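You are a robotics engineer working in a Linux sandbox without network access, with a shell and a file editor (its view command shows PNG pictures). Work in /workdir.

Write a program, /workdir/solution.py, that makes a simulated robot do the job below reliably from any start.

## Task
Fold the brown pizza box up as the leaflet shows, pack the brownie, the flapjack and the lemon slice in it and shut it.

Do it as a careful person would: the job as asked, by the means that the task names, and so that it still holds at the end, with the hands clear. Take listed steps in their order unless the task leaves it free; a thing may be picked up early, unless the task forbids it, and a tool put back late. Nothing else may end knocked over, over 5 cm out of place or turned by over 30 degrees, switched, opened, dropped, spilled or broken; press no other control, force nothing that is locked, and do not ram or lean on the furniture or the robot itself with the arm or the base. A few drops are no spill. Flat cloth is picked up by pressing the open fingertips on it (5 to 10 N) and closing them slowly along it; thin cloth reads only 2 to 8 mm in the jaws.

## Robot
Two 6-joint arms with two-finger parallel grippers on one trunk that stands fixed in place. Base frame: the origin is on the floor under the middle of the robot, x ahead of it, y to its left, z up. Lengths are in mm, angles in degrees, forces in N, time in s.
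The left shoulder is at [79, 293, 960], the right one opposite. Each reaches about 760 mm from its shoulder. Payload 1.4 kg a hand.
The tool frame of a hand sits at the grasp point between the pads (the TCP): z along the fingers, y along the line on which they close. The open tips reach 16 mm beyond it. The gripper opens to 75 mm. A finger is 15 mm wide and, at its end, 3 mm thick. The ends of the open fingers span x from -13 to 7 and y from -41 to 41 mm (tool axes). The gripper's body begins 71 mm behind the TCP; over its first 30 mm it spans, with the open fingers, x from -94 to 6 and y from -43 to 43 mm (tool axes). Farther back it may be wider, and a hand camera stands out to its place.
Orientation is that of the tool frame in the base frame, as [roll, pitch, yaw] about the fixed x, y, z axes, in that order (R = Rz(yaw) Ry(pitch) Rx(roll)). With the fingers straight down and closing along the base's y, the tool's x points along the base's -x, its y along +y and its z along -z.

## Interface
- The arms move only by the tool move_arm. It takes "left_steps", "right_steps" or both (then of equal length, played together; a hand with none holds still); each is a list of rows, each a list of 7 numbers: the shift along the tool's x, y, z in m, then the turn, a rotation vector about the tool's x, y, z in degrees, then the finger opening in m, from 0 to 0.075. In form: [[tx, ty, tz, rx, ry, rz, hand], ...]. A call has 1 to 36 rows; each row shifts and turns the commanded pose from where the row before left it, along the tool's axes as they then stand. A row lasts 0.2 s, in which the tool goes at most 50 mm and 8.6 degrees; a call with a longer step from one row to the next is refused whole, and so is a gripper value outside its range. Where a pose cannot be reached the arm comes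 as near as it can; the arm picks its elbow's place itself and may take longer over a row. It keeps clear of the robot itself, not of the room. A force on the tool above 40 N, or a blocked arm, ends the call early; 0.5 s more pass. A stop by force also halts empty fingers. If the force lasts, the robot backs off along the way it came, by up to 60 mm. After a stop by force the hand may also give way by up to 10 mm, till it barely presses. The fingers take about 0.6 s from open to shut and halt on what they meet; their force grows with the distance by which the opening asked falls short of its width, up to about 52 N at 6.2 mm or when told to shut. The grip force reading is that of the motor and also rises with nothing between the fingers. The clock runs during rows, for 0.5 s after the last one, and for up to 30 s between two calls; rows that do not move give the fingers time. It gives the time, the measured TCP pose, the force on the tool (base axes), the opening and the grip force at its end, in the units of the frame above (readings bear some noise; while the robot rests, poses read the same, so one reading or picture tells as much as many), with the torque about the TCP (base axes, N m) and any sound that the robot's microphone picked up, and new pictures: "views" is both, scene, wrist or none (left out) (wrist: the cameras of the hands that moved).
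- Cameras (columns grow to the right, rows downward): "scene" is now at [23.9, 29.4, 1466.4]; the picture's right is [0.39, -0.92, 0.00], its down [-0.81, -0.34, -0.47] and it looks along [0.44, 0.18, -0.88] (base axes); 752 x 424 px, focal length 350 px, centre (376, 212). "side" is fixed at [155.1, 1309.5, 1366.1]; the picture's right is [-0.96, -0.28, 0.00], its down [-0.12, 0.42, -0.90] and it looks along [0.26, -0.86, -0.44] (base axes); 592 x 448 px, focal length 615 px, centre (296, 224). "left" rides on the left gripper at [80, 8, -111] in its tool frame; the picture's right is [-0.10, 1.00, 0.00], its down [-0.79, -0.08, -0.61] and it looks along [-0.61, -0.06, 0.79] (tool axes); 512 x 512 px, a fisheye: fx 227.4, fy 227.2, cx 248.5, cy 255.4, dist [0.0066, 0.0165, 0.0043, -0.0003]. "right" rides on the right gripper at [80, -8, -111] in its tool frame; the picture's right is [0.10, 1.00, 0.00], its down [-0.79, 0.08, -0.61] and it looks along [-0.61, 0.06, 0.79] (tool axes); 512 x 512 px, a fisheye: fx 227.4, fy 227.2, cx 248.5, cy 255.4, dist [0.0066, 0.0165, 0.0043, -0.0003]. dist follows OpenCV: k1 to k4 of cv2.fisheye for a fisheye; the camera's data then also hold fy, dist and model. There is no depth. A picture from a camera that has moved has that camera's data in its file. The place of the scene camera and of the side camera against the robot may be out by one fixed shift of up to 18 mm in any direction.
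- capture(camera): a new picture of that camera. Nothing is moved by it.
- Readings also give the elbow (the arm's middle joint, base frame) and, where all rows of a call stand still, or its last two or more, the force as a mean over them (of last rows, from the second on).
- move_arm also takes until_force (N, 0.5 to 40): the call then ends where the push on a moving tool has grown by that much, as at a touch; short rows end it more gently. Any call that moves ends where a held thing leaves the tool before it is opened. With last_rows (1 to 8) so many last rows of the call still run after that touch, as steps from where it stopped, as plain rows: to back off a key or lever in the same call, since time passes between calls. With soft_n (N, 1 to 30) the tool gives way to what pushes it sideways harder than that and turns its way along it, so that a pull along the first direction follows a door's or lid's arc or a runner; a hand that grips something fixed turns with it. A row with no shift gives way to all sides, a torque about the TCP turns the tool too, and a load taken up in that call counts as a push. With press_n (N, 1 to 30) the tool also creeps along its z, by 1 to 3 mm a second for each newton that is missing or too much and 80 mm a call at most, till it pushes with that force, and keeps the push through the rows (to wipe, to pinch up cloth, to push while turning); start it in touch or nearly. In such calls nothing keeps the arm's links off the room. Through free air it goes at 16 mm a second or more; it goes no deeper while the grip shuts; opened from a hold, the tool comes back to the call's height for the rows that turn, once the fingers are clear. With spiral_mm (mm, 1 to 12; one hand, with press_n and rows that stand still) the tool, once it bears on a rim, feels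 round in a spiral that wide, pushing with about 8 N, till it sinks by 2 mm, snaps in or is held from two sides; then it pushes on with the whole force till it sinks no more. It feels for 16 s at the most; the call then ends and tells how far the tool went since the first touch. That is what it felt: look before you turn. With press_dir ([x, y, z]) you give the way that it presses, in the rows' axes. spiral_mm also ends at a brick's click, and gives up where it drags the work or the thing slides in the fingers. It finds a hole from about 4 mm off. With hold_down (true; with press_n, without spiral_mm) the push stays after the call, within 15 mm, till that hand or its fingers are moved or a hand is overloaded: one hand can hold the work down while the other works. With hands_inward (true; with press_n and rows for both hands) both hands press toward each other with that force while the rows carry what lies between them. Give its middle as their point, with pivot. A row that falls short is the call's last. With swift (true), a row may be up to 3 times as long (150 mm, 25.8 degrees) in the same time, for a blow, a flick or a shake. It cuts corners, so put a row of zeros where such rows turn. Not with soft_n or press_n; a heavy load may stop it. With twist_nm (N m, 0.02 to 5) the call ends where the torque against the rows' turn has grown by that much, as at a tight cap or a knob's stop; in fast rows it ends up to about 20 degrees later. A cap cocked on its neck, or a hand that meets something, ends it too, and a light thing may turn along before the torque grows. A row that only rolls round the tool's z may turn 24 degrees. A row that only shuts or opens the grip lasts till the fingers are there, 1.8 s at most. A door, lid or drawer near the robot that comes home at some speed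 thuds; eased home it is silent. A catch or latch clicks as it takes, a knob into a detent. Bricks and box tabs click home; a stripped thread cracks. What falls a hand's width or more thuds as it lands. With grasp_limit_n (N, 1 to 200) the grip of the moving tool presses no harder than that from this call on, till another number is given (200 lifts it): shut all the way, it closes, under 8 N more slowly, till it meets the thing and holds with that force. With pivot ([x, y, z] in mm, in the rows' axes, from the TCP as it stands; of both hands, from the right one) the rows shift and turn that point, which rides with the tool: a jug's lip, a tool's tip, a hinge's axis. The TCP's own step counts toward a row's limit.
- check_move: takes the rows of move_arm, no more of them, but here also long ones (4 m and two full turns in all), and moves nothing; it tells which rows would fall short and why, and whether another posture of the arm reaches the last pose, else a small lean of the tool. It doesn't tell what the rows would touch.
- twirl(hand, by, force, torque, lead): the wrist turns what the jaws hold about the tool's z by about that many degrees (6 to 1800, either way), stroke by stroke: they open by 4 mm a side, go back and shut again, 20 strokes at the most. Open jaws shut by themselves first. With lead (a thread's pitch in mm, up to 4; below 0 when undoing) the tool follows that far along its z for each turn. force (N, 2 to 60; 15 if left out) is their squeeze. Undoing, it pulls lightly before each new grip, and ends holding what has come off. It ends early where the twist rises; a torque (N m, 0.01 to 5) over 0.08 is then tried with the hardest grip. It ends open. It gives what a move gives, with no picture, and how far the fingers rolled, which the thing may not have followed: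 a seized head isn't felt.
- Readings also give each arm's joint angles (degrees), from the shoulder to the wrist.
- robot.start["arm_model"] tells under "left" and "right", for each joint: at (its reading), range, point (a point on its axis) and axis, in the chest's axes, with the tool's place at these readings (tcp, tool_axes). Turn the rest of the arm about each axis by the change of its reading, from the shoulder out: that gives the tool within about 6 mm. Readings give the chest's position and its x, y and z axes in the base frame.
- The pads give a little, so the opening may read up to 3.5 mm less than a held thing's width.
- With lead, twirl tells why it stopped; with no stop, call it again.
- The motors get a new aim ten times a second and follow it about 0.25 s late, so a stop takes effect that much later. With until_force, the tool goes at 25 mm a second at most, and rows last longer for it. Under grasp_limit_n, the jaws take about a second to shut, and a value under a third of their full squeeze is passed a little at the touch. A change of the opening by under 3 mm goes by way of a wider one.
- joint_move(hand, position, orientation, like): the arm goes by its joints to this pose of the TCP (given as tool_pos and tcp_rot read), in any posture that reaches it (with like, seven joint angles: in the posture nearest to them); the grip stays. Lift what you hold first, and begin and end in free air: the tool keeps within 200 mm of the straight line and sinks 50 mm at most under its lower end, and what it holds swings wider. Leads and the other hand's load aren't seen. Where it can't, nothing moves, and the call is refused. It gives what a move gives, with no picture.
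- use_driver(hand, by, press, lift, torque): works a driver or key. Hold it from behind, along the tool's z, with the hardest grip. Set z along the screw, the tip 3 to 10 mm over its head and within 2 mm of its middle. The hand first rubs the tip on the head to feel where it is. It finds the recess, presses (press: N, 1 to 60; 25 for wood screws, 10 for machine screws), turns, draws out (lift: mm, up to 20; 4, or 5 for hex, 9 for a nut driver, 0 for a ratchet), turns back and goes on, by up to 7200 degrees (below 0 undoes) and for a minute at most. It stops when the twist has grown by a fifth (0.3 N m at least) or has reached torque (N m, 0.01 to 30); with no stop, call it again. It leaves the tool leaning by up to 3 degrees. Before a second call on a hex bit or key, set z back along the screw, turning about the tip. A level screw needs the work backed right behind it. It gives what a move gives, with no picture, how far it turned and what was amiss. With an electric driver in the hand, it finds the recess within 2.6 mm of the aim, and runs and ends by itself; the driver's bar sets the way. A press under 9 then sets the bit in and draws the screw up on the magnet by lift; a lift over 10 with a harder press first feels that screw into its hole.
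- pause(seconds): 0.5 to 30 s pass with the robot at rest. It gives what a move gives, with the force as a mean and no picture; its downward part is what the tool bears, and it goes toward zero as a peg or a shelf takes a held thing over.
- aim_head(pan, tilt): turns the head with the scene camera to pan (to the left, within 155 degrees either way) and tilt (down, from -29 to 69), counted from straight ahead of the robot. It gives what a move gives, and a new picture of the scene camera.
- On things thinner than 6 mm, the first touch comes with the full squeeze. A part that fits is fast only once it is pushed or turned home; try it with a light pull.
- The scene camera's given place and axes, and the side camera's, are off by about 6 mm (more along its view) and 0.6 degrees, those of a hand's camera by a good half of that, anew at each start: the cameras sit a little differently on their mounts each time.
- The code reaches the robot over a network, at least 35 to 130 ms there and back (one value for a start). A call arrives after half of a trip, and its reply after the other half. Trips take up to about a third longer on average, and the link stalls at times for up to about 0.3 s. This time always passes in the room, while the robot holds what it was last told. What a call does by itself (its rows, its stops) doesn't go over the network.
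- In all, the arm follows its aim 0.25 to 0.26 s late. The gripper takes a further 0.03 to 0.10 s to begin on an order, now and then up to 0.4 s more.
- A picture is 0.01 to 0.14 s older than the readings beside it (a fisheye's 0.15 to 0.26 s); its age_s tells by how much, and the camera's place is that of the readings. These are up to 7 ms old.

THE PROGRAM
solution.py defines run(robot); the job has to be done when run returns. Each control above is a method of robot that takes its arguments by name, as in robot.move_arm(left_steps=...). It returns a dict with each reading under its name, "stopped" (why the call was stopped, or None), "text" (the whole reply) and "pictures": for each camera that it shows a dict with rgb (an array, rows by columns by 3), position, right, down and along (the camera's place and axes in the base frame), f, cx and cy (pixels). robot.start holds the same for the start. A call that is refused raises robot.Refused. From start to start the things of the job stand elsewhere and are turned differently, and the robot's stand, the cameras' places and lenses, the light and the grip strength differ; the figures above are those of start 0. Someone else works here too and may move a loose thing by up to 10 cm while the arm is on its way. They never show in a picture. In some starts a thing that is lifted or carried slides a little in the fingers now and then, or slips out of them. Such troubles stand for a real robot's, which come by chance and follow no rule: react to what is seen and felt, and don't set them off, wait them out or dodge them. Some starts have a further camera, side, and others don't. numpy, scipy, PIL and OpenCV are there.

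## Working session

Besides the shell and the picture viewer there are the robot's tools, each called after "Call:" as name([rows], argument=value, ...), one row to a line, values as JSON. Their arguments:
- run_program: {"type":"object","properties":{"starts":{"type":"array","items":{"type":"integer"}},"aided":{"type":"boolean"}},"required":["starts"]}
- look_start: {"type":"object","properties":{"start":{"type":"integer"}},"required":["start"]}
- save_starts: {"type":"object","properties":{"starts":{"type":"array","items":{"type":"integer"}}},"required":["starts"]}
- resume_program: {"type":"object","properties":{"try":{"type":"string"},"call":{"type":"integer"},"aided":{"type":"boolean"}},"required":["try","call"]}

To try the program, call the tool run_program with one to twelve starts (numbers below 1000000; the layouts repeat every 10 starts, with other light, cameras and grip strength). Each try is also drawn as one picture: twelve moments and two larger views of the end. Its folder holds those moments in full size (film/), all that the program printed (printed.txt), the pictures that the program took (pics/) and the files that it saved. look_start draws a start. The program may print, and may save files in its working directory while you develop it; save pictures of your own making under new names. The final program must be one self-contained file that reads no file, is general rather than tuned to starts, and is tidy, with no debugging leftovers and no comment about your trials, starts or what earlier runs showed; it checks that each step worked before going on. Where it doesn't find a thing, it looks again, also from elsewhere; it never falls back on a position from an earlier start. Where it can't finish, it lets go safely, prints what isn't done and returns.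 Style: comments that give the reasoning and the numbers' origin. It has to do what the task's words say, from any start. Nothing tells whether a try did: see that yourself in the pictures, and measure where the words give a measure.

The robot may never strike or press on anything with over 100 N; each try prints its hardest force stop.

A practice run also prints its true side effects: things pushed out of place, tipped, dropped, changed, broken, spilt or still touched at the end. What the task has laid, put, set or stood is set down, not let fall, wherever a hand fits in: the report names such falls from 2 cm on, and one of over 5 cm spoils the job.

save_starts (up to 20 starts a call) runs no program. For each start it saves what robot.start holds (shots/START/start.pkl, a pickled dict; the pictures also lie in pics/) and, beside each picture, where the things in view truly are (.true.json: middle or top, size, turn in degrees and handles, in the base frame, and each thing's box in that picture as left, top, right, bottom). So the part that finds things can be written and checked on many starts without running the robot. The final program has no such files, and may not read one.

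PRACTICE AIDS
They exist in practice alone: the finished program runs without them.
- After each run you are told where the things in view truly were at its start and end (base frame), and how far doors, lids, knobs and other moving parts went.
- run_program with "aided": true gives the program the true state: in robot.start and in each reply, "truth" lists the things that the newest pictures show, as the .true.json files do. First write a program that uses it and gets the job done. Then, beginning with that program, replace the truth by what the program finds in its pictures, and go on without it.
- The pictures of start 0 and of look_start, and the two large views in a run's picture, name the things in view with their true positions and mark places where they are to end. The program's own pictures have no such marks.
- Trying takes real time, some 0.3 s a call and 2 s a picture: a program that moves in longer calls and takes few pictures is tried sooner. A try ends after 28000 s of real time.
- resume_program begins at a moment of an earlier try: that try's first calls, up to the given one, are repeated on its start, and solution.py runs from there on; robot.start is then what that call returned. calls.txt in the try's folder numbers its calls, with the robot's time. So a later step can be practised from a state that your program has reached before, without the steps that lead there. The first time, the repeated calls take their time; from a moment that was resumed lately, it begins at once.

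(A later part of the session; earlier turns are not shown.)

Call:
run_program(starts=[40,41,42,43,44,45,46,47,48,49,55,56], aided=true)

```text
start 40: the program ran to its end; ended at 1292 s after 592 calls; force stops 1, the hardest at 41 N; side effects: none; picture: runs/075_start40/film.png
truly, at the start (base frame, mm): brown pizza box middle [458.0, 228.0, 741.0], turned -4.0 degrees; brownie middle [405.0, -169.0, 750.0], turned -7.0 degrees; brown pizza box inside top [458.0, 230.0, 743.0], turned -4.0 degrees; flapjack middle [408.0, -67.0, 750.0], turned -80.0 degrees; lemon slice middle [685.0, -142.0, 750.0], turned 64.0 degrees; brown pizza box left side middle [340.0, 236.0, 741.0], turned to 0.0 degrees (shut 90.0, open 0.0); brown pizza box left front ear middle [332.0, 114.0, 741.0], turned to -0.0 degrees (shut 90.0, open 0.0); brown pizza box front wall middle [450.0, 105.0, 741.0], turned to -0.0 degrees (shut 90.0, open 0.0); brown pizza box wall top middle [448.0, 75.0, 741.0], turned to -0.0 degrees (shut 90.0, open 0.0); brown pizza box left back ear middle [348.0, 358.0, 741.0], turned to 0.0 degrees (shut 90.0, open 0.0); brown pizza box back wall middle [466.0, 351.0, 741.0], turned to -0.0 degrees (shut 90.0, open 0.0); brown pizza box inner wall middle [446.0, 46.0, 741.0], turned to -0.0 degrees (shut 90.0, open 0.0); brown pizza box right side middle [576.0, 220.0, 741.0], turned to 0.0 degrees (shut 90.0, open 0.0); brown pizza box right front ear middle [567.0, 98.0, 741.0], turned to -0.0 degrees (shut 90.0, open 0.0); brown pizza box right back ear middle [584.0, 342.0, 741.0], turned to 0.0 degrees (shut 90.0, open 0.0); brown pizza box left lid wing middle [367.0, 480.0, 741.0], turned to 0.0 degrees (shut 90.0, open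 0.0)
truly, at the end (base frame, mm): brown pizza box middle [427.0, 45.0, 741.0], turned 5.0 degrees; brownie middle [417.0, 72.0, 753.0], turned 10.0 degrees; brown pizza box inside top [427.0, 47.0, 743.0], turned 5.0 degrees; flapjack middle [428.0, -8.0, 753.0], turned -170.0 degrees; lemon slice middle [418.0, 31.0, 753.0], turned 11.0 degrees; brown pizza box lid flap middle [416.0, 175.0, 943.0], turned to 75.2 degrees (shut 90.0, open 0.0); brown pizza box left lid wing middle [329.0, 166.0, 850.0], turned to 90.1 degrees (shut 90.0, open 0.0); brown pizza box lid middle [414.0, 194.0, 846.0], turned to 75.0 degrees (shut 90.0, open 0.0); brown pizza box right lid wing middle [502.0, 181.0, 850.0], turned to 90.8 degrees (shut 90.0, open 0.0); brown pizza box back wall middle [416.0, 167.0, 748.0], turned to 13.8 degrees (shut 90.0, open 0.0); brown pizza box left back ear middle [345.0, 106.0, 768.0], turned to 148.6 degrees (shut 90.0, open 0.0); brown pizza box right back ear middle [483.0, 137.0, 769.0], turned to 103.2 degrees (shut 90.0, open 0.0); brown pizza box left front ear middle [373.0, -54.0, 769.0], turned to 89.6 degrees (shut 90.0, open 0.0); brown pizza box left side middle [335.0, 37.0, 768.0], turned to 89.0 degrees (shut 90.0, open 0.0)
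truly, parts that move: brown pizza box left side turns from 90 (shut) to 0 (open) degrees: 0 at the start, 0 to 144.5 on the way, 89 at the end; brown pizza box left front ear turns from 90 (shut) to 0 (open) degrees: -0 at the start, -23.1 to 151.1 on the way, 89.6 at the end; brown pizza box front wall turns from 90 (shut) to 0 (open) degrees: -0 at the start, -0.1 to 90.7 on the way, 89.5 at the end; brown pizza box wall top turns from 90 (shut) to 0 (open) degrees: -0 at the start, -0.2 to 97.1 on the way, 85.9 at the end; brown pizza box left back ear turns from 90 (shut) to 0 (open) degrees: 0 at the start, -23 to 172 on the way, 148.6 at the end; brown pizza box back wall turns from 90 (shut) to 0 (open) degrees: -0 at the start, -1.8 to 23.5 on the way, 13.8 at the end; brown pizza box inner wall turns from 90 (shut) to 0 (open) degrees: -0 at the start, -4.9 to 104.5 on the way, 93.3 at the end; brown pizza box right side turns from 90 (shut) to 0 (open) degrees: 0 at the start, 0 to 144.2 on the way, 89 at the end
locking the front wall: the finger slipped off the inner wall
sliding the box: the box has been moved
locking the front wall: a move was cut short: right hand out of reach, approached as far as the arm can: row 8 (row 8: the arm would meet the other arm; short by 14.0 mm and 2.0 degrees)
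drawing back: a move was cut short: left hand out of reach, approached as far as the arm can: row 1 (row 1: the arm would meet the other arm; short by 20.0 mm and 1.0 degrees)
locking the front wall: a move was cut short: stopped in row 13 (left hand): the force on the tool passed its limit at 41 N (the readings are from after the stop); the commanded pose is now the measured one
folding the lid's wing: a move was cut short: left hand out of reach, approached as far as the arm can: row 2 (row 2: the arm would meet the robot's body; short by 13.0 mm and 1.0 degrees)
packing the brownie: a move was cut short: stopped in row 8 (right hand): the held thing left the tool; the commanded pose is now the measured one
packing the lemon slice: a move was cut short: stopped in row 8 (right hand): the held thing left the tool; the commanded pose is now the measured one
shut the lid: shutting the lid did not work
Not done: shut the lid

start 41: the program ran to its end; ended at 989 s after 469 calls; force stops 0; side effects: none; picture: runs/075_start41/film.png
truly, at the start (base frame, mm): brown pizza box middle [496.0, 136.0, 741.0], turned 2.0 degrees; brownie middle [418.0, -224.0, 750.0], turned 92.0 degrees; brown pizza box inside top [496.0, 137.0, 743.0], turned 2.0 degrees; flapjack middle [545.0, -190.0, 750.0], turned 36.0 degrees; lemon slice middle [711.0, -198.0, 750.0], turned 18.0 degrees; brown pizza box left side middle [378.0, 132.0, 741.0], turned to 0.0 degrees (shut 90.0, open 0.0); brown pizza box left front ear middle [381.0, 10.0, 741.0], turned to -0.0 degrees (shut 90.0, open 0.0); brown pizza box left back ear middle [374.0, 255.0, 741.0], turned to 0.0 degrees (shut 90.0, open 0.0); brown pizza box front wall middle [499.0, 13.0, 741.0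], turned to -0.0 degrees (shut 90.0, open 0.0); brown pizza box wall top middle [500.0, -17.0, 741.0], turned to -0.0 degrees (shut 90.0, open 0.0); brown pizza box inner wall middle [501.0, -47.0, 741.0], turned to -0.0 degrees (shut 90.0, open 0.0); brown pizza box back wall middle [492.0, 259.0, 741.0], turned to -0.0 degrees (shut 90.0, open 0.0); brown pizza box right side middle [614.0, 139.0, 741.0], turned to 0.0 degrees (shut 90.0, open 0.0); brown pizza box right front ear middle [617.0, 17.0, 741.0], turned to -0.0 degrees (shut 90.0, open 0.0); brown pizza box left lid wing middle [381.0, 377.0, 741.0], turned to 0.0 degrees (shut 90.0, open 0.0); brown pizza box right back ear middle [610.0, 262.0, 741.0], turned to 0.0 degrees (shut 90.0, open 0.0)
truly, at the end (base frame, mm): brown pizza box middle [444.0, 85.0, 741.0], turned 6.0 degrees; brownie middle [431.0, 148.0, 753.0], turned 2.0 degrees; brown pizza box inside top [444.0, 86.0, 743.0], turned 6.0 degrees; flapjack middle [442.0, 36.0, 753.0], turned 8.0 degrees; lemon slice middle [431.0, 97.0, 753.0], turned 7.0 degrees; brown pizza box left back ear middle [372.0, 171.0, 768.0], turned to 89.6 degrees (shut 90.0, open 0.0); brown pizza box back wall middle [434.0, 181.0, 768.0], turned to 89.2 degrees (shut 90.0, open 0.0); brown pizza box right back ear middle [496.0, 184.0, 768.0], turned to 89.6 degrees (shut 90.0, open 0.0); brown pizza box lid middle [443.0, 90.0, 791.0], turned to 92.9 degrees (shut 90.0, open 0.0); brown pizza box left lid wing middle [357.0, 79.0, 770.0], turned to 89.1 degrees (shut 90.0, open 0.0); brown pizza box left side middle [353.0, 75.0, 768.0], turned to 89.5 degrees (shut 90.0, open 0.0); brown pizza box right lid wing middle [531.0, 97.0, 770.0], turned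 to 89.0 degrees (shut 90.0, open 0.0); brown pizza box right side middle [535.0, 94.0, 768.0], turned to 89.5 degrees (shut 90.0, open 0.0); brown pizza box wall top middle [454.0, -8.0, 795.0], turned to 81.1 degrees (shut 90.0, open 0.0); brown pizza box left front ear middle [392.0, -15.0, 768.0], turned to 89.6 degrees (shut 90.0, open 0.0); brown pizza box lid flap middle [453.0, -1.0, 766.0], turned to 87.2 degrees (shut 90.0, open 0.0)
truly, parts that move: brown pizza box left side turns from 90 (shut) to 0 (open) degrees: 0 at the start, 0 to 142.4 on the way, 89.5 at the end; brown pizza box left front ear turns from 90 (shut) to 0 (open) degrees: -0 at the start, -16.9 to 146.3 on the way, 89.6 at the end; brown pizza box left back ear turns from 90 (shut) to 0 (open) degrees: 0 at the start, -16.9 to 156.9 on the way, 89.6 at the end; brown pizza box front wall turns from 90 (shut) to 0 (open) degrees: -0 at the start, -0.3 to 90.7 on the way, 89.5 at the end; brown pizza box wall top turns from 90 (shut) to 0 (open) degrees: -0 at the start, -1 to 97.9 on the way, 81.1 at the end; brown pizza box inner wall turns from 90 (shut) to 0 (open) degrees: -0 at the start, -1.1 to 109.5 on the way, 98.1 at the end; brown pizza box back wall turns from 90 (shut) to 0 (open) degrees: -0 at the start, -0.8 to 90.5 on the way, 89.2 at the end; brown pizza box right side turns from 90 (shut) to 0 (open) degrees: 0 at the start, 0 to 141.9 on the way, 89.5 at the end
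The box is folded, packed and shut.

start 42: the program ran to its end; ended at 993 s after 458 calls; force stops 0; side effects: none; picture: runs/075_start42/film.png
truly, at the start (base frame, mm): brown pizza box middle [497.0, 46.0, 741.0], turned 17.0 degrees; brownie middle [374.0, -317.0, 750.0], turned 42.0 degrees; brown pizza box inside top [497.0, 48.0, 743.0], turned 17.0 degrees; flapjack middle [518.0, -269.0, 750.0], turned 28.0 degrees; lemon slice middle [666.0, -298.0, 750.0], turned 90.0 degrees; brown pizza box left back ear middle [349.0, 129.0, 741.0], turned to 0.0 degrees (shut 90.0, open 0.0); brown pizza box left side middle [384.0, 12.0, 741.0], turned to 0.0 degrees (shut 90.0, open 0.0); brown pizza box left lid wing middle [324.0, 249.0, 741.0], turned to 0.0 degrees (shut 90.0, open 0.0); brown pizza box left front ear middle [420.0, -105.0, 741.0], turned to -0.0 degrees (shut 90.0, open 0.0); brown pizza box back wall middle [462.0, 164.0, 741.0], turned to -0.0 degrees (shut 90.0, open 0.0); brown pizza box lid middle [428.0, 277.0, 741.0], turned to 0.0 degrees (shut 90.0, open 0.0); brown pizza box front wall middle [533.0, -72.0, 741.0], turned to -0.0 degrees (shut 90.0, open 0.0); brown pizza box wall top middle [541.0, -101.0, 741.0], turned to -0.0 degrees (shut 90.0, open 0.0); brown pizza box inner wall middle [550.0, -129.0, 741.0], turned to -0.0 degrees (shut 90.0, open 0.0); brown pizza box right back ear middle [575.0, 197.0, 741.0], turned to 0.0 degrees (shut 90.0, open 0.0); brown pizza box right side middle [611.0, 80.0, 741.0], turned to 0.0 degrees (shut 90.0, open 0.0)
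truly, at the end (base frame, mm): brown pizza box middle [428.0, 81.0, 741.0], turned 5.0 degrees; brownie middle [426.0, 31.0, 753.0], turned 7.0 degrees; brown pizza box inside top [427.0, 83.0, 743.0], turned 5.0 degrees; flapjack middle [418.0, 142.0, 753.0], turned 3.0 degrees; lemon slice middle [415.0, 84.0, 753.0], turned 4.0 degrees; brown pizza box left back ear middle [357.0, 168.0, 768.0], turned to 89.6 degrees (shut 90.0, open 0.0); brown pizza box back wall middle [419.0, 177.0, 768.0], turned to 89.7 degrees (shut 90.0, open 0.0); brown pizza box right back ear middle [481.0, 180.0, 768.0], turned to 89.6 degrees (shut 90.0, open 0.0); brown pizza box lid middle [427.0, 86.0, 791.0], turned to 92.4 degrees (shut 90.0, open 0.0); brown pizza box left lid wing middle [341.0, 75.0, 770.0], turned to 89.5 degrees (shut 90.0, open 0.0); brown pizza box left side middle [336.0, 72.0, 768.0], turned to 89.5 degrees (shut 90.0, open 0.0); brown pizza box right lid wing middle [514.0, 92.0, 770.0], turned to 89.2 degrees (shut 90.0, open 0.0); brown pizza box right side middle [519.0, 90.0, 768.0], turned to 89.5 degrees (shut 90.0, open 0.0); brown pizza box wall top middle [436.0, -12.0, 795.0], turned to 82.2 degrees (shut 90.0, open 0.0); brown pizza box left front ear middle [374.0, -18.0, 768.0], turned to 89.6 degrees (shut 90.0, open 0.0); brown pizza box lid flap middle [436.0, -5.0, 766.0], turned to 87.8 degrees (shut 90.0, open 0.0)
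truly, parts that move: brown pizza box left back ear turns from 90 (shut) to 0 (open) degrees: 0 at the start, -22.1 to 147.7 on the way, 89.6 at the end; brown pizza box left side turns from 90 (shut) to 0 (open) degrees: 0 at the start, 0 to 144.2 on the way, 89.5 at the end; brown pizza box left lid wing turns from 90 (shut) to 0 (open) degrees: 0 at the start, 0 to 151.5 on the way, 89.5 at the end; brown pizza box left front ear turns from 90 (shut) to 0 (open) degrees: -0 at the start, -22.2 to 145.1 on the way, 89.6 at the end; brown pizza box back wall turns from 90 (shut) to 0 (open) degrees: -0 at the start, -0.9 to 90.5 on the way, 89.7 at the end; brown pizza box lid turns from 90 (shut) to 0 (open) degrees: 0 at the start, -1.4 to 92.4 on the way, 92.4 at the end; brown pizza box front wall turns from 90 (shut) to 0 (open) degrees: -0 at the start, -0.1 to 90.6 on the way, 89.5 at the end; brown pizza box wall top turns from 90 (shut) to 0 (open) degrees: -0 at the start, -0.3 to 97.8 on the way, 82.2 at the end
The box is folded, packed and shut.

start 43: the program ran to its end; ended at 992 s after 454 calls; force stops 0; side effects: none; picture: runs/075_start43/film.png
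truly, at the start (base frame, mm): brown pizza box middle [457.0, 71.0, 741.0], turned 22.0 degrees; brownie middle [300.0, -272.0, 750.0], turned 165.0 degrees; brown pizza box inside top [456.0, 73.0, 743.0], turned 22.0 degrees; flapjack middle [467.0, -188.0, 750.0], turned -166.0 degrees; lemon slice middle [460.0, -303.0, 750.0], turned -168.0 degrees; brown pizza box left back ear middle [301.0, 140.0, 741.0], turned to 0.0 degrees (shut 90.0, open 0.0); brown pizza box left side middle [348.0, 26.0, 741.0], turned to 0.0 degrees (shut 90.0, open 0.0); brown pizza box left front ear middle [394.0, -87.0, 741.0], turned to -0.0 degrees (shut 90.0, open 0.0); brown pizza box back wall middle [410.0, 185.0, 741.0], turned to -0.0 degrees (shut 90.0, open 0.0); brown pizza box left lid wing middle [264.0, 257.0, 741.0], turned to 0.0 degrees (shut 90.0, open 0.0); brown pizza box lid middle [365.0, 294.0, 741.0], turned to 0.0 degrees (shut 90.0, open 0.0); brown pizza box front wall middle [504.0, -43.0, 741.0], turned to -0.0 degrees (shut 90.0, open 0.0); brown pizza box inner wall middle [526.0, -98.0, 741.0], turned to -0.0 degrees (shut 90.0, open 0.0); brown pizza box wall top middle [515.0, -70.0, 741.0], turned to -0.0 degrees (shut 90.0, open 0.0); brown pizza box right back ear middle [520.0, 230.0, 741.0], turned to 0.0 degrees (shut 90.0, open 0.0); brown pizza box right side middle [566.0, 116.0, 741.0], turned to 0.0 degrees (shut 90.0, open 0.0)
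truly, at the end (base frame, mm): brown pizza box middle [426.0, 76.0, 741.0], turned 4.0 degrees; brownie middle [408.0, 82.0, 753.0], turned -177.0 degrees; brown pizza box inside top [426.0, 77.0, 743.0], turned 4.0 degrees; flapjack middle [419.0, 137.0, 753.0], turned 178.0 degrees; lemon slice middle [417.0, 27.0, 753.0], turned -174.0 degrees; brown pizza box left back ear middle [358.0, 165.0, 768.0], turned to 89.6 degrees (shut 90.0, open 0.0); brown pizza box back wall middle [420.0, 172.0, 768.0], turned to 89.9 degrees (shut 90.0, open 0.0); brown pizza box right back ear middle [482.0, 173.0, 768.0], turned to 89.6 degrees (shut 90.0, open 0.0); brown pizza box lid middle [426.0, 81.0, 791.0], turned to 92.2 degrees (shut 90.0, open 0.0); brown pizza box left lid wing middle [339.0, 72.0, 770.0], turned to 90.4 degrees (shut 90.0, open 0.0); brown pizza box left side middle [335.0, 70.0, 768.0], turned to 89.5 degrees (shut 90.0, open 0.0); brown pizza box right lid wing middle [513.0, 84.0, 770.0], turned to 89.3 degrees (shut 90.0, open 0.0); brown pizza box right side middle [518.0, 82.0, 768.0], turned to 89.5 degrees (shut 90.0, open 0.0); brown pizza box wall top middle [433.0, -18.0, 795.0], turned to 81.7 degrees (shut 90.0, open 0.0); brown pizza box left front ear middle [370.0, -22.0, 768.0], turned to 89.6 degrees (shut 90.0, open 0.0); brown pizza box lid flap middle [432.0, -10.0, 766.0], turned to 88.0 degrees (shut 90.0, open 0.0)
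truly, parts that move: brown pizza box left back ear turns from 90 (shut) to 0 (open) degrees: 0 at the start, -21.3 to 152.8 on the way, 89.6 at the end; brown pizza box left side turns from 90 (shut) to 0 (open) degrees: 0 at the start, 0 to 143.9 on the way, 89.5 at the end; brown pizza box left front ear turns from 90 (shut) to 0 (open) degrees: -0 at the start, -21.3 to 151.1 on the way, 89.6 at the end; brown pizza box back wall turns from 90 (shut) to 0 (open) degrees: -0 at the start, -0.7 to 90.5 on the way, 89.9 at the end; brown pizza box left lid wing turns from 90 (shut) to 0 (open) degrees: 0 at the start, 0 to 153.6 on the way, 90.4 at the end; brown pizza box lid turns from 90 (shut) to 0 (open) degrees: 0 at the start, -1.3 to 92.2 on the way, 92.2 at the end; brown pizza box front wall turns from 90 (shut) to 0 (open) degrees: -0 at the start, -0.1 to 90.6 on the way, 89.5 at the end; brown pizza box inner wall turns from 90 (shut) to 0 (open) degrees: -0 at the start, -0 to 109.6 on the way, 97.4 at the end
The box is folded, packed and shut.

start 44: the program ran to its end; ended at 726 s after 300 calls; force stops 0; side effects: none; picture: runs/075_start44/film.png
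truly, at the start (base frame, mm): brown pizza box middle [389.0, 133.0, 741.0], turned -11.0 degrees; brownie middle [327.0, -165.0, 750.0], turned 137.0 degrees; brown pizza box inside top [389.0, 135.0, 743.0], turned -11.0 degrees; flapjack middle [475.0, -177.0, 750.0], turned 128.0 degrees; lemon slice middle [594.0, -144.0, 750.0], turned 126.0 degrees; brown pizza box inner wall middle [353.0, -46.0, 741.0], turned to -0.0 degrees (shut 90.0, open 0.0); brown pizza box wall top middle [359.0, -17.0, 741.0], turned to -0.0 degrees (shut 90.0, open 0.0); brown pizza box left side middle [273.0, 156.0, 741.0], turned to 0.0 degrees (shut 90.0, open 0.0); brown pizza box front wall middle [365.0, 12.0, 741.0], turned to -0.0 degrees (shut 90.0, open 0.0); brown pizza box left front ear middle [249.0, 35.0, 741.0], turned to -0.0 degrees (shut 90.0, open 0.0); brown pizza box right front ear middle [481.0, -10.0, 741.0], turned to -0.0 degrees (shut 90.0, open 0.0); brown pizza box left back ear middle [296.0, 276.0, 741.0], turned to 0.0 degrees (shut 90.0, open 0.0); brown pizza box back wall middle [412.0, 254.0, 741.0], turned to -0.0 degrees (shut 90.0, open 0.0); brown pizza box right side middle [505.0, 110.0, 741.0], turned to 0.0 degrees (shut 90.0, open 0.0); brown pizza box right back ear middle [528.0, 230.0, 741.0], turned to 0.0 degrees (shut 90.0, open 0.0); brown pizza box left lid wing middle [330.0, 394.0, 741.0], turned to 0.0 degrees (shut 90.0, open 0.0)
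truly, at the end (base frame, mm): brown pizza box middle [427.0, 103.0, 742.0], turned 3.0 degrees; brownie middle [327.0, -165.0, 750.0], turned 137.0 degrees; brown pizza box inside top [427.0, 105.0, 743.0], turned 3.0 degrees; flapjack middle [475.0, -177.0, 750.0], turned 128.0 degrees; lemon slice middle [594.0, -144.0, 750.0], turned 126.0 degrees; brown pizza box left lid wing middle [304.0, 341.0, 742.0], turned to 0.2 degrees (shut 90.0, open 0.0); brown pizza box lid flap middle [406.0, 457.0, 742.0], turned to 0.0 degrees (shut 90.0, open 0.0); brown pizza box lid middle [412.0, 344.0, 741.0], turned to 0.0 degrees (shut 90.0, open 0.0); brown pizza box left back ear middle [357.0, 191.0, 770.0], turned to 93.1 degrees (shut 90.0, open 0.0); brown pizza box back wall middle [419.0, 226.0, 742.0], turned to -0.0 degrees (shut 90.0, open 0.0); brown pizza box right lid wing middle [520.0, 354.0, 742.0], turned to 0.1 degrees (shut 90.0, open 0.0); brown pizza box right back ear middle [486.0, 203.0, 771.0], turned to 84.0 degrees (shut 90.0, open 0.0); brown pizza box left side middle [333.0, 97.0, 768.0], turned to 85.2 degrees (shut 90.0, open 0.0)
truly, parts that move: brown pizza box inner wall turns from 90 (shut) to 0 (open) degrees: -0 at the start, -0 to 15.9 on the way, 1.7 at the end; brown pizza box wall top turns from 90 (shut) to 0 (open) degrees: -0 at the start, -0.3 to 69.9 on the way, 41.6 at the end; brown pizza box left side turns from 90 (shut) to 0 (open) degrees: 0 at the start, 0 to 142.8 on the way, 85.2 at the end; brown pizza box front wall turns from 90 (shut) to 0 (open) degrees: -0 at the start, -0.1 to 12.6 on the way, 0 at the end; brown pizza box left front ear turns from 90 (shut) to 0 (open) degrees: -0 at the start, -18.4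 to 150.1 on the way, 88.5 at the end; brown pizza box right front ear turns from 90 (shut) to 0 (open) degrees: -0 at the start, -14.9 to 149.3 on the way, 88 at the end; brown pizza box left back ear turns from 90 (shut) to 0 (open) degrees: 0 at the start, -18.3 to 157.6 on the way, 93.1 at the end; brown pizza box back wall turns from 90 (shut) to 0 (open) degrees: -0 at the start, -0.2 to 0.1 on the way, -0 at the end
locking the front wall: the inner wall did not close on the ears
locking the front wall: the inner wall did not close on the ears
locking the front wall: the inner wall did not close on the ears
locking the front wall: the inner wall did not close on the ears
locking the front wall: the inner wall did not close on the ears
roll the front wall over the ears: locking the front wall did not work
Not done: roll the front wall over the ears; raise the back wall and the lid; fold in the lid's wings and flap; pack the cakes; shut the lid

start 45: the program ran to its end; ended at 1069 s after 498 calls; force stops 0; side effects: none; picture: runs/075_start45/film.png
truly, at the start (base frame, mm): brown pizza box middle [479.0, 292.0, 741.0], turned 21.0 degrees; brownie middle [408.0, -150.0, 750.0], turned -4.0 degrees; brown pizza box inside top [479.0, 294.0, 743.0], turned 21.0 degrees; flapjack middle [396.0, -24.0, 750.0], turned -55.0 degrees; lemon slice middle [528.0, -44.0, 750.0], turned 160.0 degrees; brown pizza box left side middle [369.0, 250.0, 741.0], turned to 0.0 degrees (shut 90.0, open 0.0); brown pizza box left front ear middle [413.0, 136.0, 741.0], turned to -0.0 degrees (shut 90.0, open 0.0); brown pizza box left back ear middle [325.0, 365.0, 741.0], turned to 0.0 degrees (shut 90.0, open 0.0); brown pizza box front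 wall middle [523.0, 177.0, 741.0], turned to -0.0 degrees (shut 90.0, open 0.0); brown pizza box wall top middle [534.0, 149.0, 741.0], turned to -0.0 degrees (shut 90.0, open 0.0); brown pizza box back wall middle [435.0, 407.0, 741.0], turned to -0.0 degrees (shut 90.0, open 0.0); brown pizza box inner wall middle [544.0, 122.0, 741.0], turned to -0.0 degrees (shut 90.0, open 0.0); brown pizza box left lid wing middle [291.0, 482.0, 741.0], turned to 0.0 degrees (shut 90.0, open 0.0); brown pizza box right side middle [590.0, 334.0, 741.0], turned to 0.0 degrees (shut 90.0, open 0.0); brown pizza box right front ear middle [633.0, 220.0, 741.0], turned to -0.0 degrees (shut 90.0, open 0.0); brown pizza box lid middle [393.0, 518.0, 741.0], turned to 0.0 degrees (shut 90.0, open 0.0)
truly, at the end (base frame, mm): brown pizza box middle [434.0, 43.0, 741.0], turned 7.0 degrees; brownie middle [418.0, 76.0, 753.0], turned 20.0 degrees; brown pizza box inside top [434.0, 45.0, 743.0], turned 7.0 degrees; flapjack middle [437.0, -9.0, 753.0], turned -166.0 degrees; lemon slice middle [425.0, 35.0, 753.0], turned -159.0 degrees; brown pizza box lid flap middle [418.0, 179.0, 942.0], turned to 75.7 degrees (shut 90.0, open 0.0); brown pizza box left lid wing middle [333.0, 165.0, 849.0], turned to 90.4 degrees (shut 90.0, open 0.0); brown pizza box lid middle [417.0, 196.0, 844.0], turned to 74.6 degrees (shut 90.0, open 0.0); brown pizza box right lid wing middle [505.0, 185.0, 849.0], turned to 91.1 degrees (shut 90.0, open 0.0); brown pizza box back wall middle [420.0, 165.0, 747.0], turned to 12.4 degrees (shut 90.0, open 0.0); brown pizza box left back ear middle [348.0, 100.0, 768.0], turned to 154.7 degrees (shut 90.0, open 0.0); brown pizza box right back ear middle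 [487.0, 137.0, 769.0], turned to 102.6 degrees (shut 90.0, open 0.0); brown pizza box left front ear middle [383.0, -57.0, 769.0], turned to 89.6 degrees (shut 90.0, open 0.0)
truly, parts that move: brown pizza box left side turns from 90 (shut) to 0 (open) degrees: 0 at the start, 0 to 144.5 on the way, 88.8 at the end; brown pizza box left front ear turns from 90 (shut) to 0 (open) degrees: -0 at the start, -23 to 149.1 on the way, 89.6 at the end; brown pizza box left back ear turns from 90 (shut) to 0 (open) degrees: 0 at the start, -23 to 171.2 on the way, 154.7 at the end; brown pizza box front wall turns from 90 (shut) to 0 (open) degrees: -0 at the start, -0.1 to 90.5 on the way, 89.5 at the end; brown pizza box wall top turns from 90 (shut) to 0 (open) degrees: -0 at the start, -0.1 to 97.3 on the way, 80.5 at the end; brown pizza box back wall turns from 90 (shut) to 0 (open) degrees: -0 at the start, -3 to 23.3 on the way, 12.4 at the end; brown pizza box inner wall turns from 90 (shut) to 0 (open) degrees: -0 at the start, -0 to 110.4 on the way, 98.6 at the end; brown pizza box left lid wing turns from 90 (shut) to 0 (open) degrees: 0 at the start, -0.6 to 152.2 on the way, 90.4 at the end
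shut the lid: shutting the lid did not work
Not done: shut the lid

start 46: the program ran to its end; ended at 971 s after 462 calls; force stops 0; side effects: none; picture: runs/075_start46/film.png
truly, at the start (base frame, mm): brown pizza box middle [492.0, 44.0, 741.0], turned 18.0 degrees; brownie middle [371.0, -211.0, 750.0], turned 83.0 degrees; brown pizza box inside top [492.0, 46.0, 743.0], turned 18.0 degrees; flapjack middle [484.0, -273.0, 750.0], turned -77.0 degrees; lemon slice middle [611.0, -240.0, 750.0], turned 16.0 degrees; brown pizza box left back ear middle [342.0, 124.0, 741.0], turned to 0.0 degrees (shut 90.0, open 0.0); brown pizza box left side middle [380.0, 7.0, 741.0], turned to 0.0 degrees (shut 90.0, open 0.0); brown pizza box left front ear middle [418.0, -109.0, 741.0], turned to -0.0 degrees (shut 90.0, open 0.0); brown pizza box left lid wing middle [314.0, 243.0, 741.0], turned to 0.0 degrees (shut 90.0, open 0.0); brown pizza box back wall middle [454.0, 161.0, 741.0], turned to -0.0 degrees (shut 90.0, open 0.0); brown pizza box inner wall middle [549.0, -130.0, 741.0], turned to -0.0 degrees (shut 90.0, open 0.0); brown pizza box wall top middle [540.0, -102.0, 741.0], turned to -0.0 degrees (shut 90.0, open 0.0); brown pizza box lid middle [417.0, 273.0, 741.0], turned to 0.0 degrees (shut 90.0, open 0.0); brown pizza box front wall middle [531.0, -73.0, 741.0], turned to -0.0 degrees (shut 90.0, open 0.0); brown pizza box right back ear middle [567.0, 197.0, 741.0], turned to 0.0 degrees (shut 90.0, open 0.0); brown pizza box lid flap middle [382.0, 381.0, 741.0], turned to 0.0 degrees (shut 90.0, open 0.0)
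truly, at the end (base frame, mm): brown pizza box middle [424.0, 93.0, 741.0], turned 7.0 degrees; brownie middle [404.0, 150.0, 753.0], turned 4.0 degrees; brown pizza box inside top [424.0, 95.0, 743.0], turned 7.0 degrees; flapjack middle [419.0, 47.0, 753.0], turned 10.0 degrees; lemon slice middle [400.0, 96.0, 753.0], turned 7.0 degrees; brown pizza box left back ear middle [350.0, 177.0, 768.0], turned to 91.9 degrees (shut 90.0, open 0.0); brown pizza box back wall middle [411.0, 190.0, 768.0], turned to 88.4 degrees (shut 90.0, open 0.0); brown pizza box right back ear middle [474.0, 194.0, 768.0], turned to 89.5 degrees (shut 90.0, open 0.0); brown pizza box lid middle [423.0, 100.0, 791.0], turned to 93.7 degrees (shut 90.0, open 0.0); brown pizza box left lid wing middle [337.0, 86.0, 770.0], turned to 88.9 degrees (shut 90.0, open 0.0); brown pizza box left side middle [333.0, 81.0, 768.0], turned to 89.6 degrees (shut 90.0, open 0.0); brown pizza box right lid wing middle [510.0, 108.0, 770.0], turned to 89.5 degrees (shut 90.0, open 0.0); brown pizza box right side middle [515.0, 105.0, 768.0], turned to 89.6 degrees (shut 90.0, open 0.0); brown pizza box wall top middle [436.0, 0.0, 795.0], turned to 83.2 degrees (shut 90.0, open 0.0); brown pizza box left front ear middle [374.0, -7.0, 768.0], turned to 89.6 degrees (shut 90.0, open 0.0); brown pizza box lid flap middle [435.0, 8.0, 766.0], turned to 86.3 degrees (shut 90.0, open 0.0)
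truly, parts that move: brown pizza box left back ear turns from 90 (shut) to 0 (open) degrees: 0 at the start, -21.8 to 162.1 on the way, 91.9 at the end; brown pizza box left side turns from 90 (shut) to 0 (open) degrees: 0 at the start, 0 to 144.1 on the way, 89.6 at the end; brown pizza box left front ear turns from 90 (shut) to 0 (open) degrees: -0 at the start, -21.9 to 151.7 on the way, 89.6 at the end; brown pizza box left lid wing turns from 90 (shut) to 0 (open) degrees: 0 at the start, -0.5 to 151.4 on the way, 88.9 at the end; brown pizza box back wall turns from 90 (shut) to 0 (open) degrees: -0 at the start, -2.1 to 90.5 on the way, 88.4 at the end; brown pizza box inner wall turns from 90 (shut) to 0 (open) degrees: -0 at the start, -0 to 106.9 on the way, 95.9 at the end; brown pizza box wall top turns from 90 (shut) to 0 (open) degrees: -0 at the start, -0.2 to 97.5 on the way, 83.2 at the end; brown pizza box lid turns from 90 (shut) to 0 (open) degrees: 0 at the start, -1.4 to 93.7 on the way, 93.7 at the end
The box is folded, packed and shut.

start 47: the program ran to its end; ended at 1121 s after 524 calls; force stops 0; side effects: none; picture: runs/075_start47/film.png
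truly, at the start (base frame, mm): brown pizza box middle [445.0, 280.0, 741.0], turned 12.0 degrees; brownie middle [331.0, -145.0, 750.0], turned -84.0 degrees; brown pizza box inside top [444.0, 282.0, 743.0], turned 12.0 degrees; flapjack middle [580.0, -146.0, 750.0], turned -82.0 degrees; lemon slice middle [432.0, -47.0, 750.0], turned 159.0 degrees; brown pizza box left side middle [329.0, 255.0, 741.0], turned to 0.0 degrees (shut 90.0, open 0.0); brown pizza box left front ear middle [355.0, 135.0, 741.0], turned to -0.0 degrees (shut 90.0, open 0.0); brown pizza box front wall middle [470.0, 159.0, 741.0], turned to -0.0 degrees (shut 90.0, open 0.0); brown pizza box wall top middle [477.0, 130.0, 741.0], turned to -0.0 degrees (shut 90.0, open 0.0); brown pizza box left back ear middle [304.0, 375.0, 741.0], turned to 0.0 degrees (shut 90.0, open 0.0); brown pizza box inner wall middle [483.0, 101.0, 741.0], turned to -0.0 degrees (shut 90.0, open 0.0); brown pizza box back wall middle [419.0, 400.0, 741.0], turned to -0.0 degrees (shut 90.0, open 0.0); brown pizza box right side middle [560.0, 305.0, 741.0], turned to 0.0 degrees (shut 90.0, open 0.0); brown pizza box right front ear middle [586.0, 185.0, 741.0], turned to -0.0 degrees (shut 90.0, open 0.0); brown pizza box right back ear middle [534.0, 424.0, 741.0], turned to 0.0 degrees (shut 90.0, open 0.0); brown pizza box left lid wing middle [288.0, 497.0, 741.0], turned to 0.0 degrees (shut 90.0, open 0.0)
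truly, at the end (base frame, mm): brown pizza box middle [414.0, 82.0, 741.0], turned 3.0 degrees; brownie middle [402.0, 33.0, 753.0], turned -175.0 degrees; brown pizza box inside top [414.0, 84.0, 743.0], turned 3.0 degrees; flapjack middle [403.0, 91.0, 753.0], turned -176.0 degrees; lemon slice middle [399.0, 144.0, 753.0], turned 180.0 degrees; brown pizza box left back ear middle [346.0, 172.0, 768.0], turned to 89.5 degrees (shut 90.0, open 0.0); brown pizza box back wall middle [408.0, 179.0, 768.0], turned to 88.9 degrees (shut 90.0, open 0.0); brown pizza box right back ear middle [471.0, 179.0, 768.0], turned to 89.5 degrees (shut 90.0, open 0.0); brown pizza box lid middle [413.0, 88.0, 791.0], turned to 93.2 degrees (shut 90.0, open 0.0); brown pizza box left lid wing middle [327.0, 80.0, 770.0], turned to 89.7 degrees (shut 90.0, open 0.0); brown pizza box left side middle [322.0, 77.0, 768.0], turned to 89.5 degrees (shut 90.0, open 0.0); brown pizza box right lid wing middle [501.0, 90.0, 770.0], turned to 89.6 degrees (shut 90.0, open 0.0); brown pizza box right side middle [505.0, 87.0, 768.0], turned to 89.5 degrees (shut 90.0, open 0.0); brown pizza box wall top middle [419.0, -11.0, 795.0], turned to 84.3 degrees (shut 90.0, open 0.0); brown pizza box left front ear middle [357.0, -15.0, 768.0], turned to 89.6 degrees (shut 90.0, open 0.0); brown pizza box lid flap middle [419.0, -4.0, 766.0], turned to 86.8 degrees (shut 90.0, open 0.0)
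truly, parts that move: brown pizza box left side turns from 90 (shut) to 0 (open) degrees: 0 at the start, 0 to 144.6 on the way, 89.5 at the end; brown pizza box left front ear turns from 90 (shut) to 0 (open) degrees: -0 at the start, -23.1 to 150.1 on the way, 89.6 at the end; brown pizza box front wall turns from 90 (shut) to 0 (open) degrees: -0 at the start, -0.1 to 90.6 on the way, 89.5 at the end; brown pizza box wall top turns from 90 (shut) to 0 (open) degrees: -0 at the start, -0.2 to 98 on the way, 84.3 at the end; brown pizza box left back ear turns from 90 (shut) to 0 (open) degrees: 0 at the start, -23.1 to 157 on the way, 89.5 at the end; brown pizza box inner wall turns from 90 (shut) to 0 (open) degrees: -0 at the start, -0 to 105.5 on the way, 94.9 at the end; brown pizza box back wall turns from 90 (shut) to 0 (open) degrees: -0 at the start, -1.4 to 90.5 on the way, 88.9 at the end; brown pizza box right side turns from 90 (shut) to 0 (open) degrees: 0 at the start, 0 to 142.3 on the way, 89.5 at the end
moving the brownie aside: a move was cut short: stopped in row 8 (right hand): the held thing left the tool; the commanded pose is now the measured one
The box is folded, packed and shut.

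start 48: the program ran to its end; ended at 1029 s after 506 calls; force stops 0; side effects: none; picture: runs/075_start48/film.png
truly, at the start (base frame, mm): brown pizza box middle [457.0, 251.0, 741.0], turned -16.0 degrees; brownie middle [398.0, -256.0, 750.0], turned -160.0 degrees; brown pizza box inside top [457.0, 253.0, 743.0], turned -16.0 degrees; flapjack middle [479.0, -40.0, 750.0], turned 124.0 degrees; lemon slice middle [634.0, -75.0, 750.0], turned -105.0 degrees; brown pizza box left front ear middle [309.0, 167.0, 741.0], turned to -0.0 degrees (shut 90.0, open 0.0); brown pizza box left side middle [344.0, 285.0, 741.0], turned to 0.0 degrees (shut 90.0, open 0.0); brown pizza box front wall middle [422.0, 133.0, 741.0], turned to -0.0 degrees (shut 90.0, open 0.0); brown pizza box wall top middle [414.0, 105.0, 741.0], turned to -0.0 degrees (shut 90.0, open 0.0); brown pizza box inner wall middle [405.0, 76.0, 741.0], turned to -0.0 degrees (shut 90.0, open 0.0); brown pizza box left back ear middle [379.0, 402.0, 741.0], turned to 0.0 degrees (shut 90.0, open 0.0); brown pizza box right front ear middle [535.0, 100.0, 741.0], turned to -0.0 degrees (shut 90.0, open 0.0); brown pizza box back wall middle [492.0, 370.0, 741.0], turned to -0.0 degrees (shut 90.0, open 0.0); brown pizza box right side middle [570.0, 218.0, 741.0], turned to 0.0 degrees (shut 90.0, open 0.0); brown pizza box right back ear middle [605.0, 335.0, 741.0], turned to 0.0 degrees (shut 90.0, open 0.0); brown pizza box left lid wing middle [423.0, 517.0, 741.0], turned to 0.0 degrees (shut 90.0, open 0.0)
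truly, at the end (base frame, mm): brown pizza box middle [415.0, 81.0, 741.0], turned 5.0 degrees; brownie middle [400.0, 141.0, 753.0], turned 180.0 degrees; brown pizza box inside top [415.0, 82.0, 743.0], turned 5.0 degrees; flapjack middle [429.0, 32.0, 753.0], turned -172.0 degrees; lemon slice middle [398.0, 80.0, 753.0], turned -174.0 degrees; brown pizza box left back ear middle [344.0, 168.0, 768.0], turned to 89.5 degrees (shut 90.0, open 0.0); brown pizza box back wall middle [406.0, 177.0, 768.0], turned to 88.5 degrees (shut 90.0, open 0.0); brown pizza box right back ear middle [468.0, 179.0, 768.0], turned to 89.5 degrees (shut 90.0, open 0.0); brown pizza box lid middle [414.0, 87.0, 791.0], turned to 93.6 degrees (shut 90.0, open 0.0); brown pizza box left lid wing middle [328.0, 76.0, 770.0], turned to 89.8 degrees (shut 90.0, open 0.0); brown pizza box left side middle [323.0, 72.0, 768.0], turned to 89.6 degrees (shut 90.0, open 0.0); brown pizza box right lid wing middle [501.0, 92.0, 770.0], turned to 89.1 degrees (shut 90.0, open 0.0); brown pizza box right side middle [506.0, 89.0, 768.0], turned to 89.6 degrees (shut 90.0, open 0.0); brown pizza box wall top middle [423.0, -13.0, 795.0], turned to 81.0 degrees (shut 90.0, open 0.0); brown pizza box left front ear middle [361.0, -18.0, 768.0], turned to 89.6 degrees (shut 90.0, open 0.0); brown pizza box lid flap middle [423.0, -5.0, 766.0], turned to 86.4 degrees (shut 90.0, open 0.0)
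truly, parts that move: brown pizza box left front ear turns from 90 (shut) to 0 (open) degrees: -0 at the start, -19.2 to 151.8 on the way, 89.6 at the end; brown pizza box left side turns from 90 (shut) to 0 (open) degrees: 0 at the start, 0 to 143.1 on the way, 89.6 at the end; brown pizza box front wall turns from 90 (shut) to 0 (open) degrees: -0 at the start, -0.3 to 90.3 on the way, 89.5 at the end; brown pizza box wall top turns from 90 (shut) to 0 (open) degrees: -0 at the start, -0.1 to 96.9 on the way, 81 at the end; brown pizza box inner wall turns from 90 (shut) to 0 (open) degrees: -0 at the start, -0.1 to 108.7 on the way, 98.1 at the end; brown pizza box left back ear turns from 90 (shut) to 0 (open) degrees: 0 at the start, -19.2 to 158.8 on the way, 89.5 at the end; brown pizza box right front ear turns from 90 (shut) to 0 (open) degrees: -0 at the start, -21.1 to 145.7 on the way, 89.6 at the end; brown pizza box back wall turns from 90 (shut) to 0 (open) degrees: -0 at the start, -1.8 to 90.5 on the way, 88.5 at the end
The box is folded, packed and shut.

start 49: the program ran to its end; ended at 385 s after 151 calls; force stops 0; side effects: none; picture: runs/075_start49/film.png
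truly, at the start (base frame, mm): brown pizza box middle [522.0, 115.0, 741.0], turned 9.0 degrees; brownie middle [409.0, -139.0, 750.0], turned -82.0 degrees; brown pizza box inside top [521.0, 116.0, 743.0], turned 9.0 degrees; flapjack middle [564.0, -153.0, 750.0], turned -129.0 degrees; lemon slice middle [704.0, -135.0, 750.0], turned -87.0 degrees; brown pizza box left side middle [405.0, 96.0, 741.0], turned to 0.0 degrees (shut 90.0, open 0.0); brown pizza box left back ear middle [386.0, 217.0, 741.0], turned to 0.0 degrees (shut 90.0, open 0.0); brown pizza box left front ear middle [425.0, -25.0, 741.0], turned to -0.0 degrees (shut 90.0, open 0.0); brown pizza box left lid wing middle [376.0, 339.0, 741.0], turned to 0.0 degrees (shut 90.0, open 0.0); brown pizza box back wall middle [502.0, 236.0, 741.0], turned to -0.0 degrees (shut 90.0, open 0.0); brown pizza box front wall middle [542.0, -7.0, 741.0], turned to -0.0 degrees (shut 90.0, open 0.0); brown pizza box wall top middle [546.0, -36.0, 741.0], turned to -0.0 degrees (shut 90.0, open 0.0); brown pizza box lid middle [483.0, 353.0, 741.0], turned to 0.0 degrees (shut 90.0, open 0.0); brown pizza box inner wall middle [551.0, -65.0, 741.0], turned to -0.0 degrees (shut 90.0, open 0.0)
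truly, at the end (base frame, mm): brown pizza box middle [522.0, 115.0, 741.0], turned 9.0 degrees; brownie middle [344.0, -212.0, 750.0], turned -87.0 degrees; brown pizza box inside top [521.0, 116.0, 743.0], turned 9.0 degrees; flapjack middle [564.0, -153.0, 750.0], turned -129.0 degrees; lemon slice middle [704.0, -135.0, 750.0], turned -87.0 degrees; brown pizza box left lid wing middle [376.0, 339.0, 741.0], turned to 0.0 degrees (shut 90.0, open 0.0); brown pizza box lid flap middle [465.0, 465.0, 741.0], turned to 0.0 degrees (shut 90.0, open 0.0); brown pizza box left back ear middle [386.0, 217.0, 741.0], turned to 0.0 degrees (shut 90.0, open 0.0); brown pizza box lid middle [483.0, 353.0, 741.0], turned to 0.0 degrees (shut 90.0, open 0.0); brown pizza box back wall middle [502.0, 236.0, 741.0], turned to -0.0 degrees (shut 90.0, open 0.0); brown pizza box right lid wing middle [589.0, 374.0, 741.0], turned to 0.0 degrees (shut 90.0, open 0.0); brown pizza box left side middle [405.0, 96.0, 741.0], turned to 0.0 degrees (shut 90.0, open 0.0)
truly, parts that move: brown pizza box left side turns from 90 (shut) to 0 (open) degrees: 0 at the start, 0 to 0 on the way, 0 at the end; brown pizza box left back ear turns from 90 (shut) to 0 (open) degrees: 0 at the start, 0 to 0 on the way, 0 at the end; brown pizza box left front ear turns from 90 (shut) to 0 (open) degrees: -0 at the start, -0 to -0 on the way, -0 at the end; brown pizza box left lid wing turns from 90 (shut) to 0 (open) degrees: 0 at the start, 0 to 0 on the way, 0 at the end; brown pizza box back wall turns from 90 (shut) to 0 (open) degrees: -0 at the start, -0 to -0 on the way, -0 at the end; brown pizza box front wall turns from 90 (shut) to 0 (open) degrees: -0 at the start, -0 to -0 on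 the way, -0 at the end; brown pizza box wall top turns from 90 (shut) to 0 (open) degrees: -0 at the start, -0 to -0 on the way, -0 at the end; brown pizza box lid turns from 90 (shut) to 0 (open) degrees: 0 at the start, 0 to 0 on the way, 0 at the end
sliding the box: the box has been moved
sliding the box: the box has been moved
sliding the box: the box has been moved
sliding the box: the box has been moved
sliding the box: the box has been moved
slide the flat box into reach: sliding the box did not work
sliding the box: the box has been moved
sliding the box: the box has been moved
sliding the box: the box has been moved
sliding the box: the box has been moved
sliding the box: the box has been moved
slide the flat box into reach: sliding the box did not work
sliding the box: the box has been moved
sliding the box: the box has been moved
sliding the box: the box has been moved
sliding the box: the box has been moved
sliding the box: the box has been moved
slide the flat box into reach: sliding the box did not work
Not done: slide the flat box into reach; fold the sides up; fold the ears in; roll the front wall over the ears; raise the back wall and the lid; fold in the lid's wings and flap; pack the cakes; shut the lid

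start 55: the program ran to its end; ended at 852 s after 368 calls; force stops 0; side effects: none; picture: runs/075_start55/film.png
truly, at the start (base frame, mm): brown pizza box middle [479.0, 292.0, 741.0], turned 21.0 degrees; brownie middle [408.0, -150.0, 750.0], turned -4.0 degrees; brown pizza box inside top [479.0, 294.0, 743.0], turned 21.0 degrees; flapjack middle [396.0, -24.0, 750.0], turned -55.0 degrees; lemon slice middle [528.0, -44.0, 750.0], turned 160.0 degrees; brown pizza box left side middle [369.0, 250.0, 741.0], turned to 0.0 degrees (shut 90.0, open 0.0); brown pizza box left back ear middle [325.0, 365.0, 741.0], turned to 0.0 degrees (shut 90.0, open 0.0); brown pizza box left front ear middle [413.0, 136.0, 741.0], turned to -0.0 degrees (shut 90.0, open 0.0); brown pizza box back wall middle [435.0, 407.0, 741.0], turned to -0.0 degrees (shut 90.0, open 0.0); brown pizza box front wall middle [523.0, 177.0, 741.0], turned to -0.0 degrees (shut 90.0, open 0.0); brown pizza box left lid wing middle [291.0, 482.0, 741.0], turned to 0.0 degrees (shut 90.0, open 0.0); brown pizza box wall top middle [534.0, 149.0, 741.0], turned to -0.0 degrees (shut 90.0, open 0.0); brown pizza box inner wall middle [544.0, 122.0, 741.0], turned to -0.0 degrees (shut 90.0, open 0.0); brown pizza box lid middle [393.0, 518.0, 741.0], turned to 0.0 degrees (shut 90.0, open 0.0); brown pizza box right side middle [590.0, 334.0, 741.0], turned to 0.0 degrees (shut 90.0, open 0.0); brown pizza box right back ear middle [546.0, 449.0, 741.0], turned to 0.0 degrees (shut 90.0, open 0.0)
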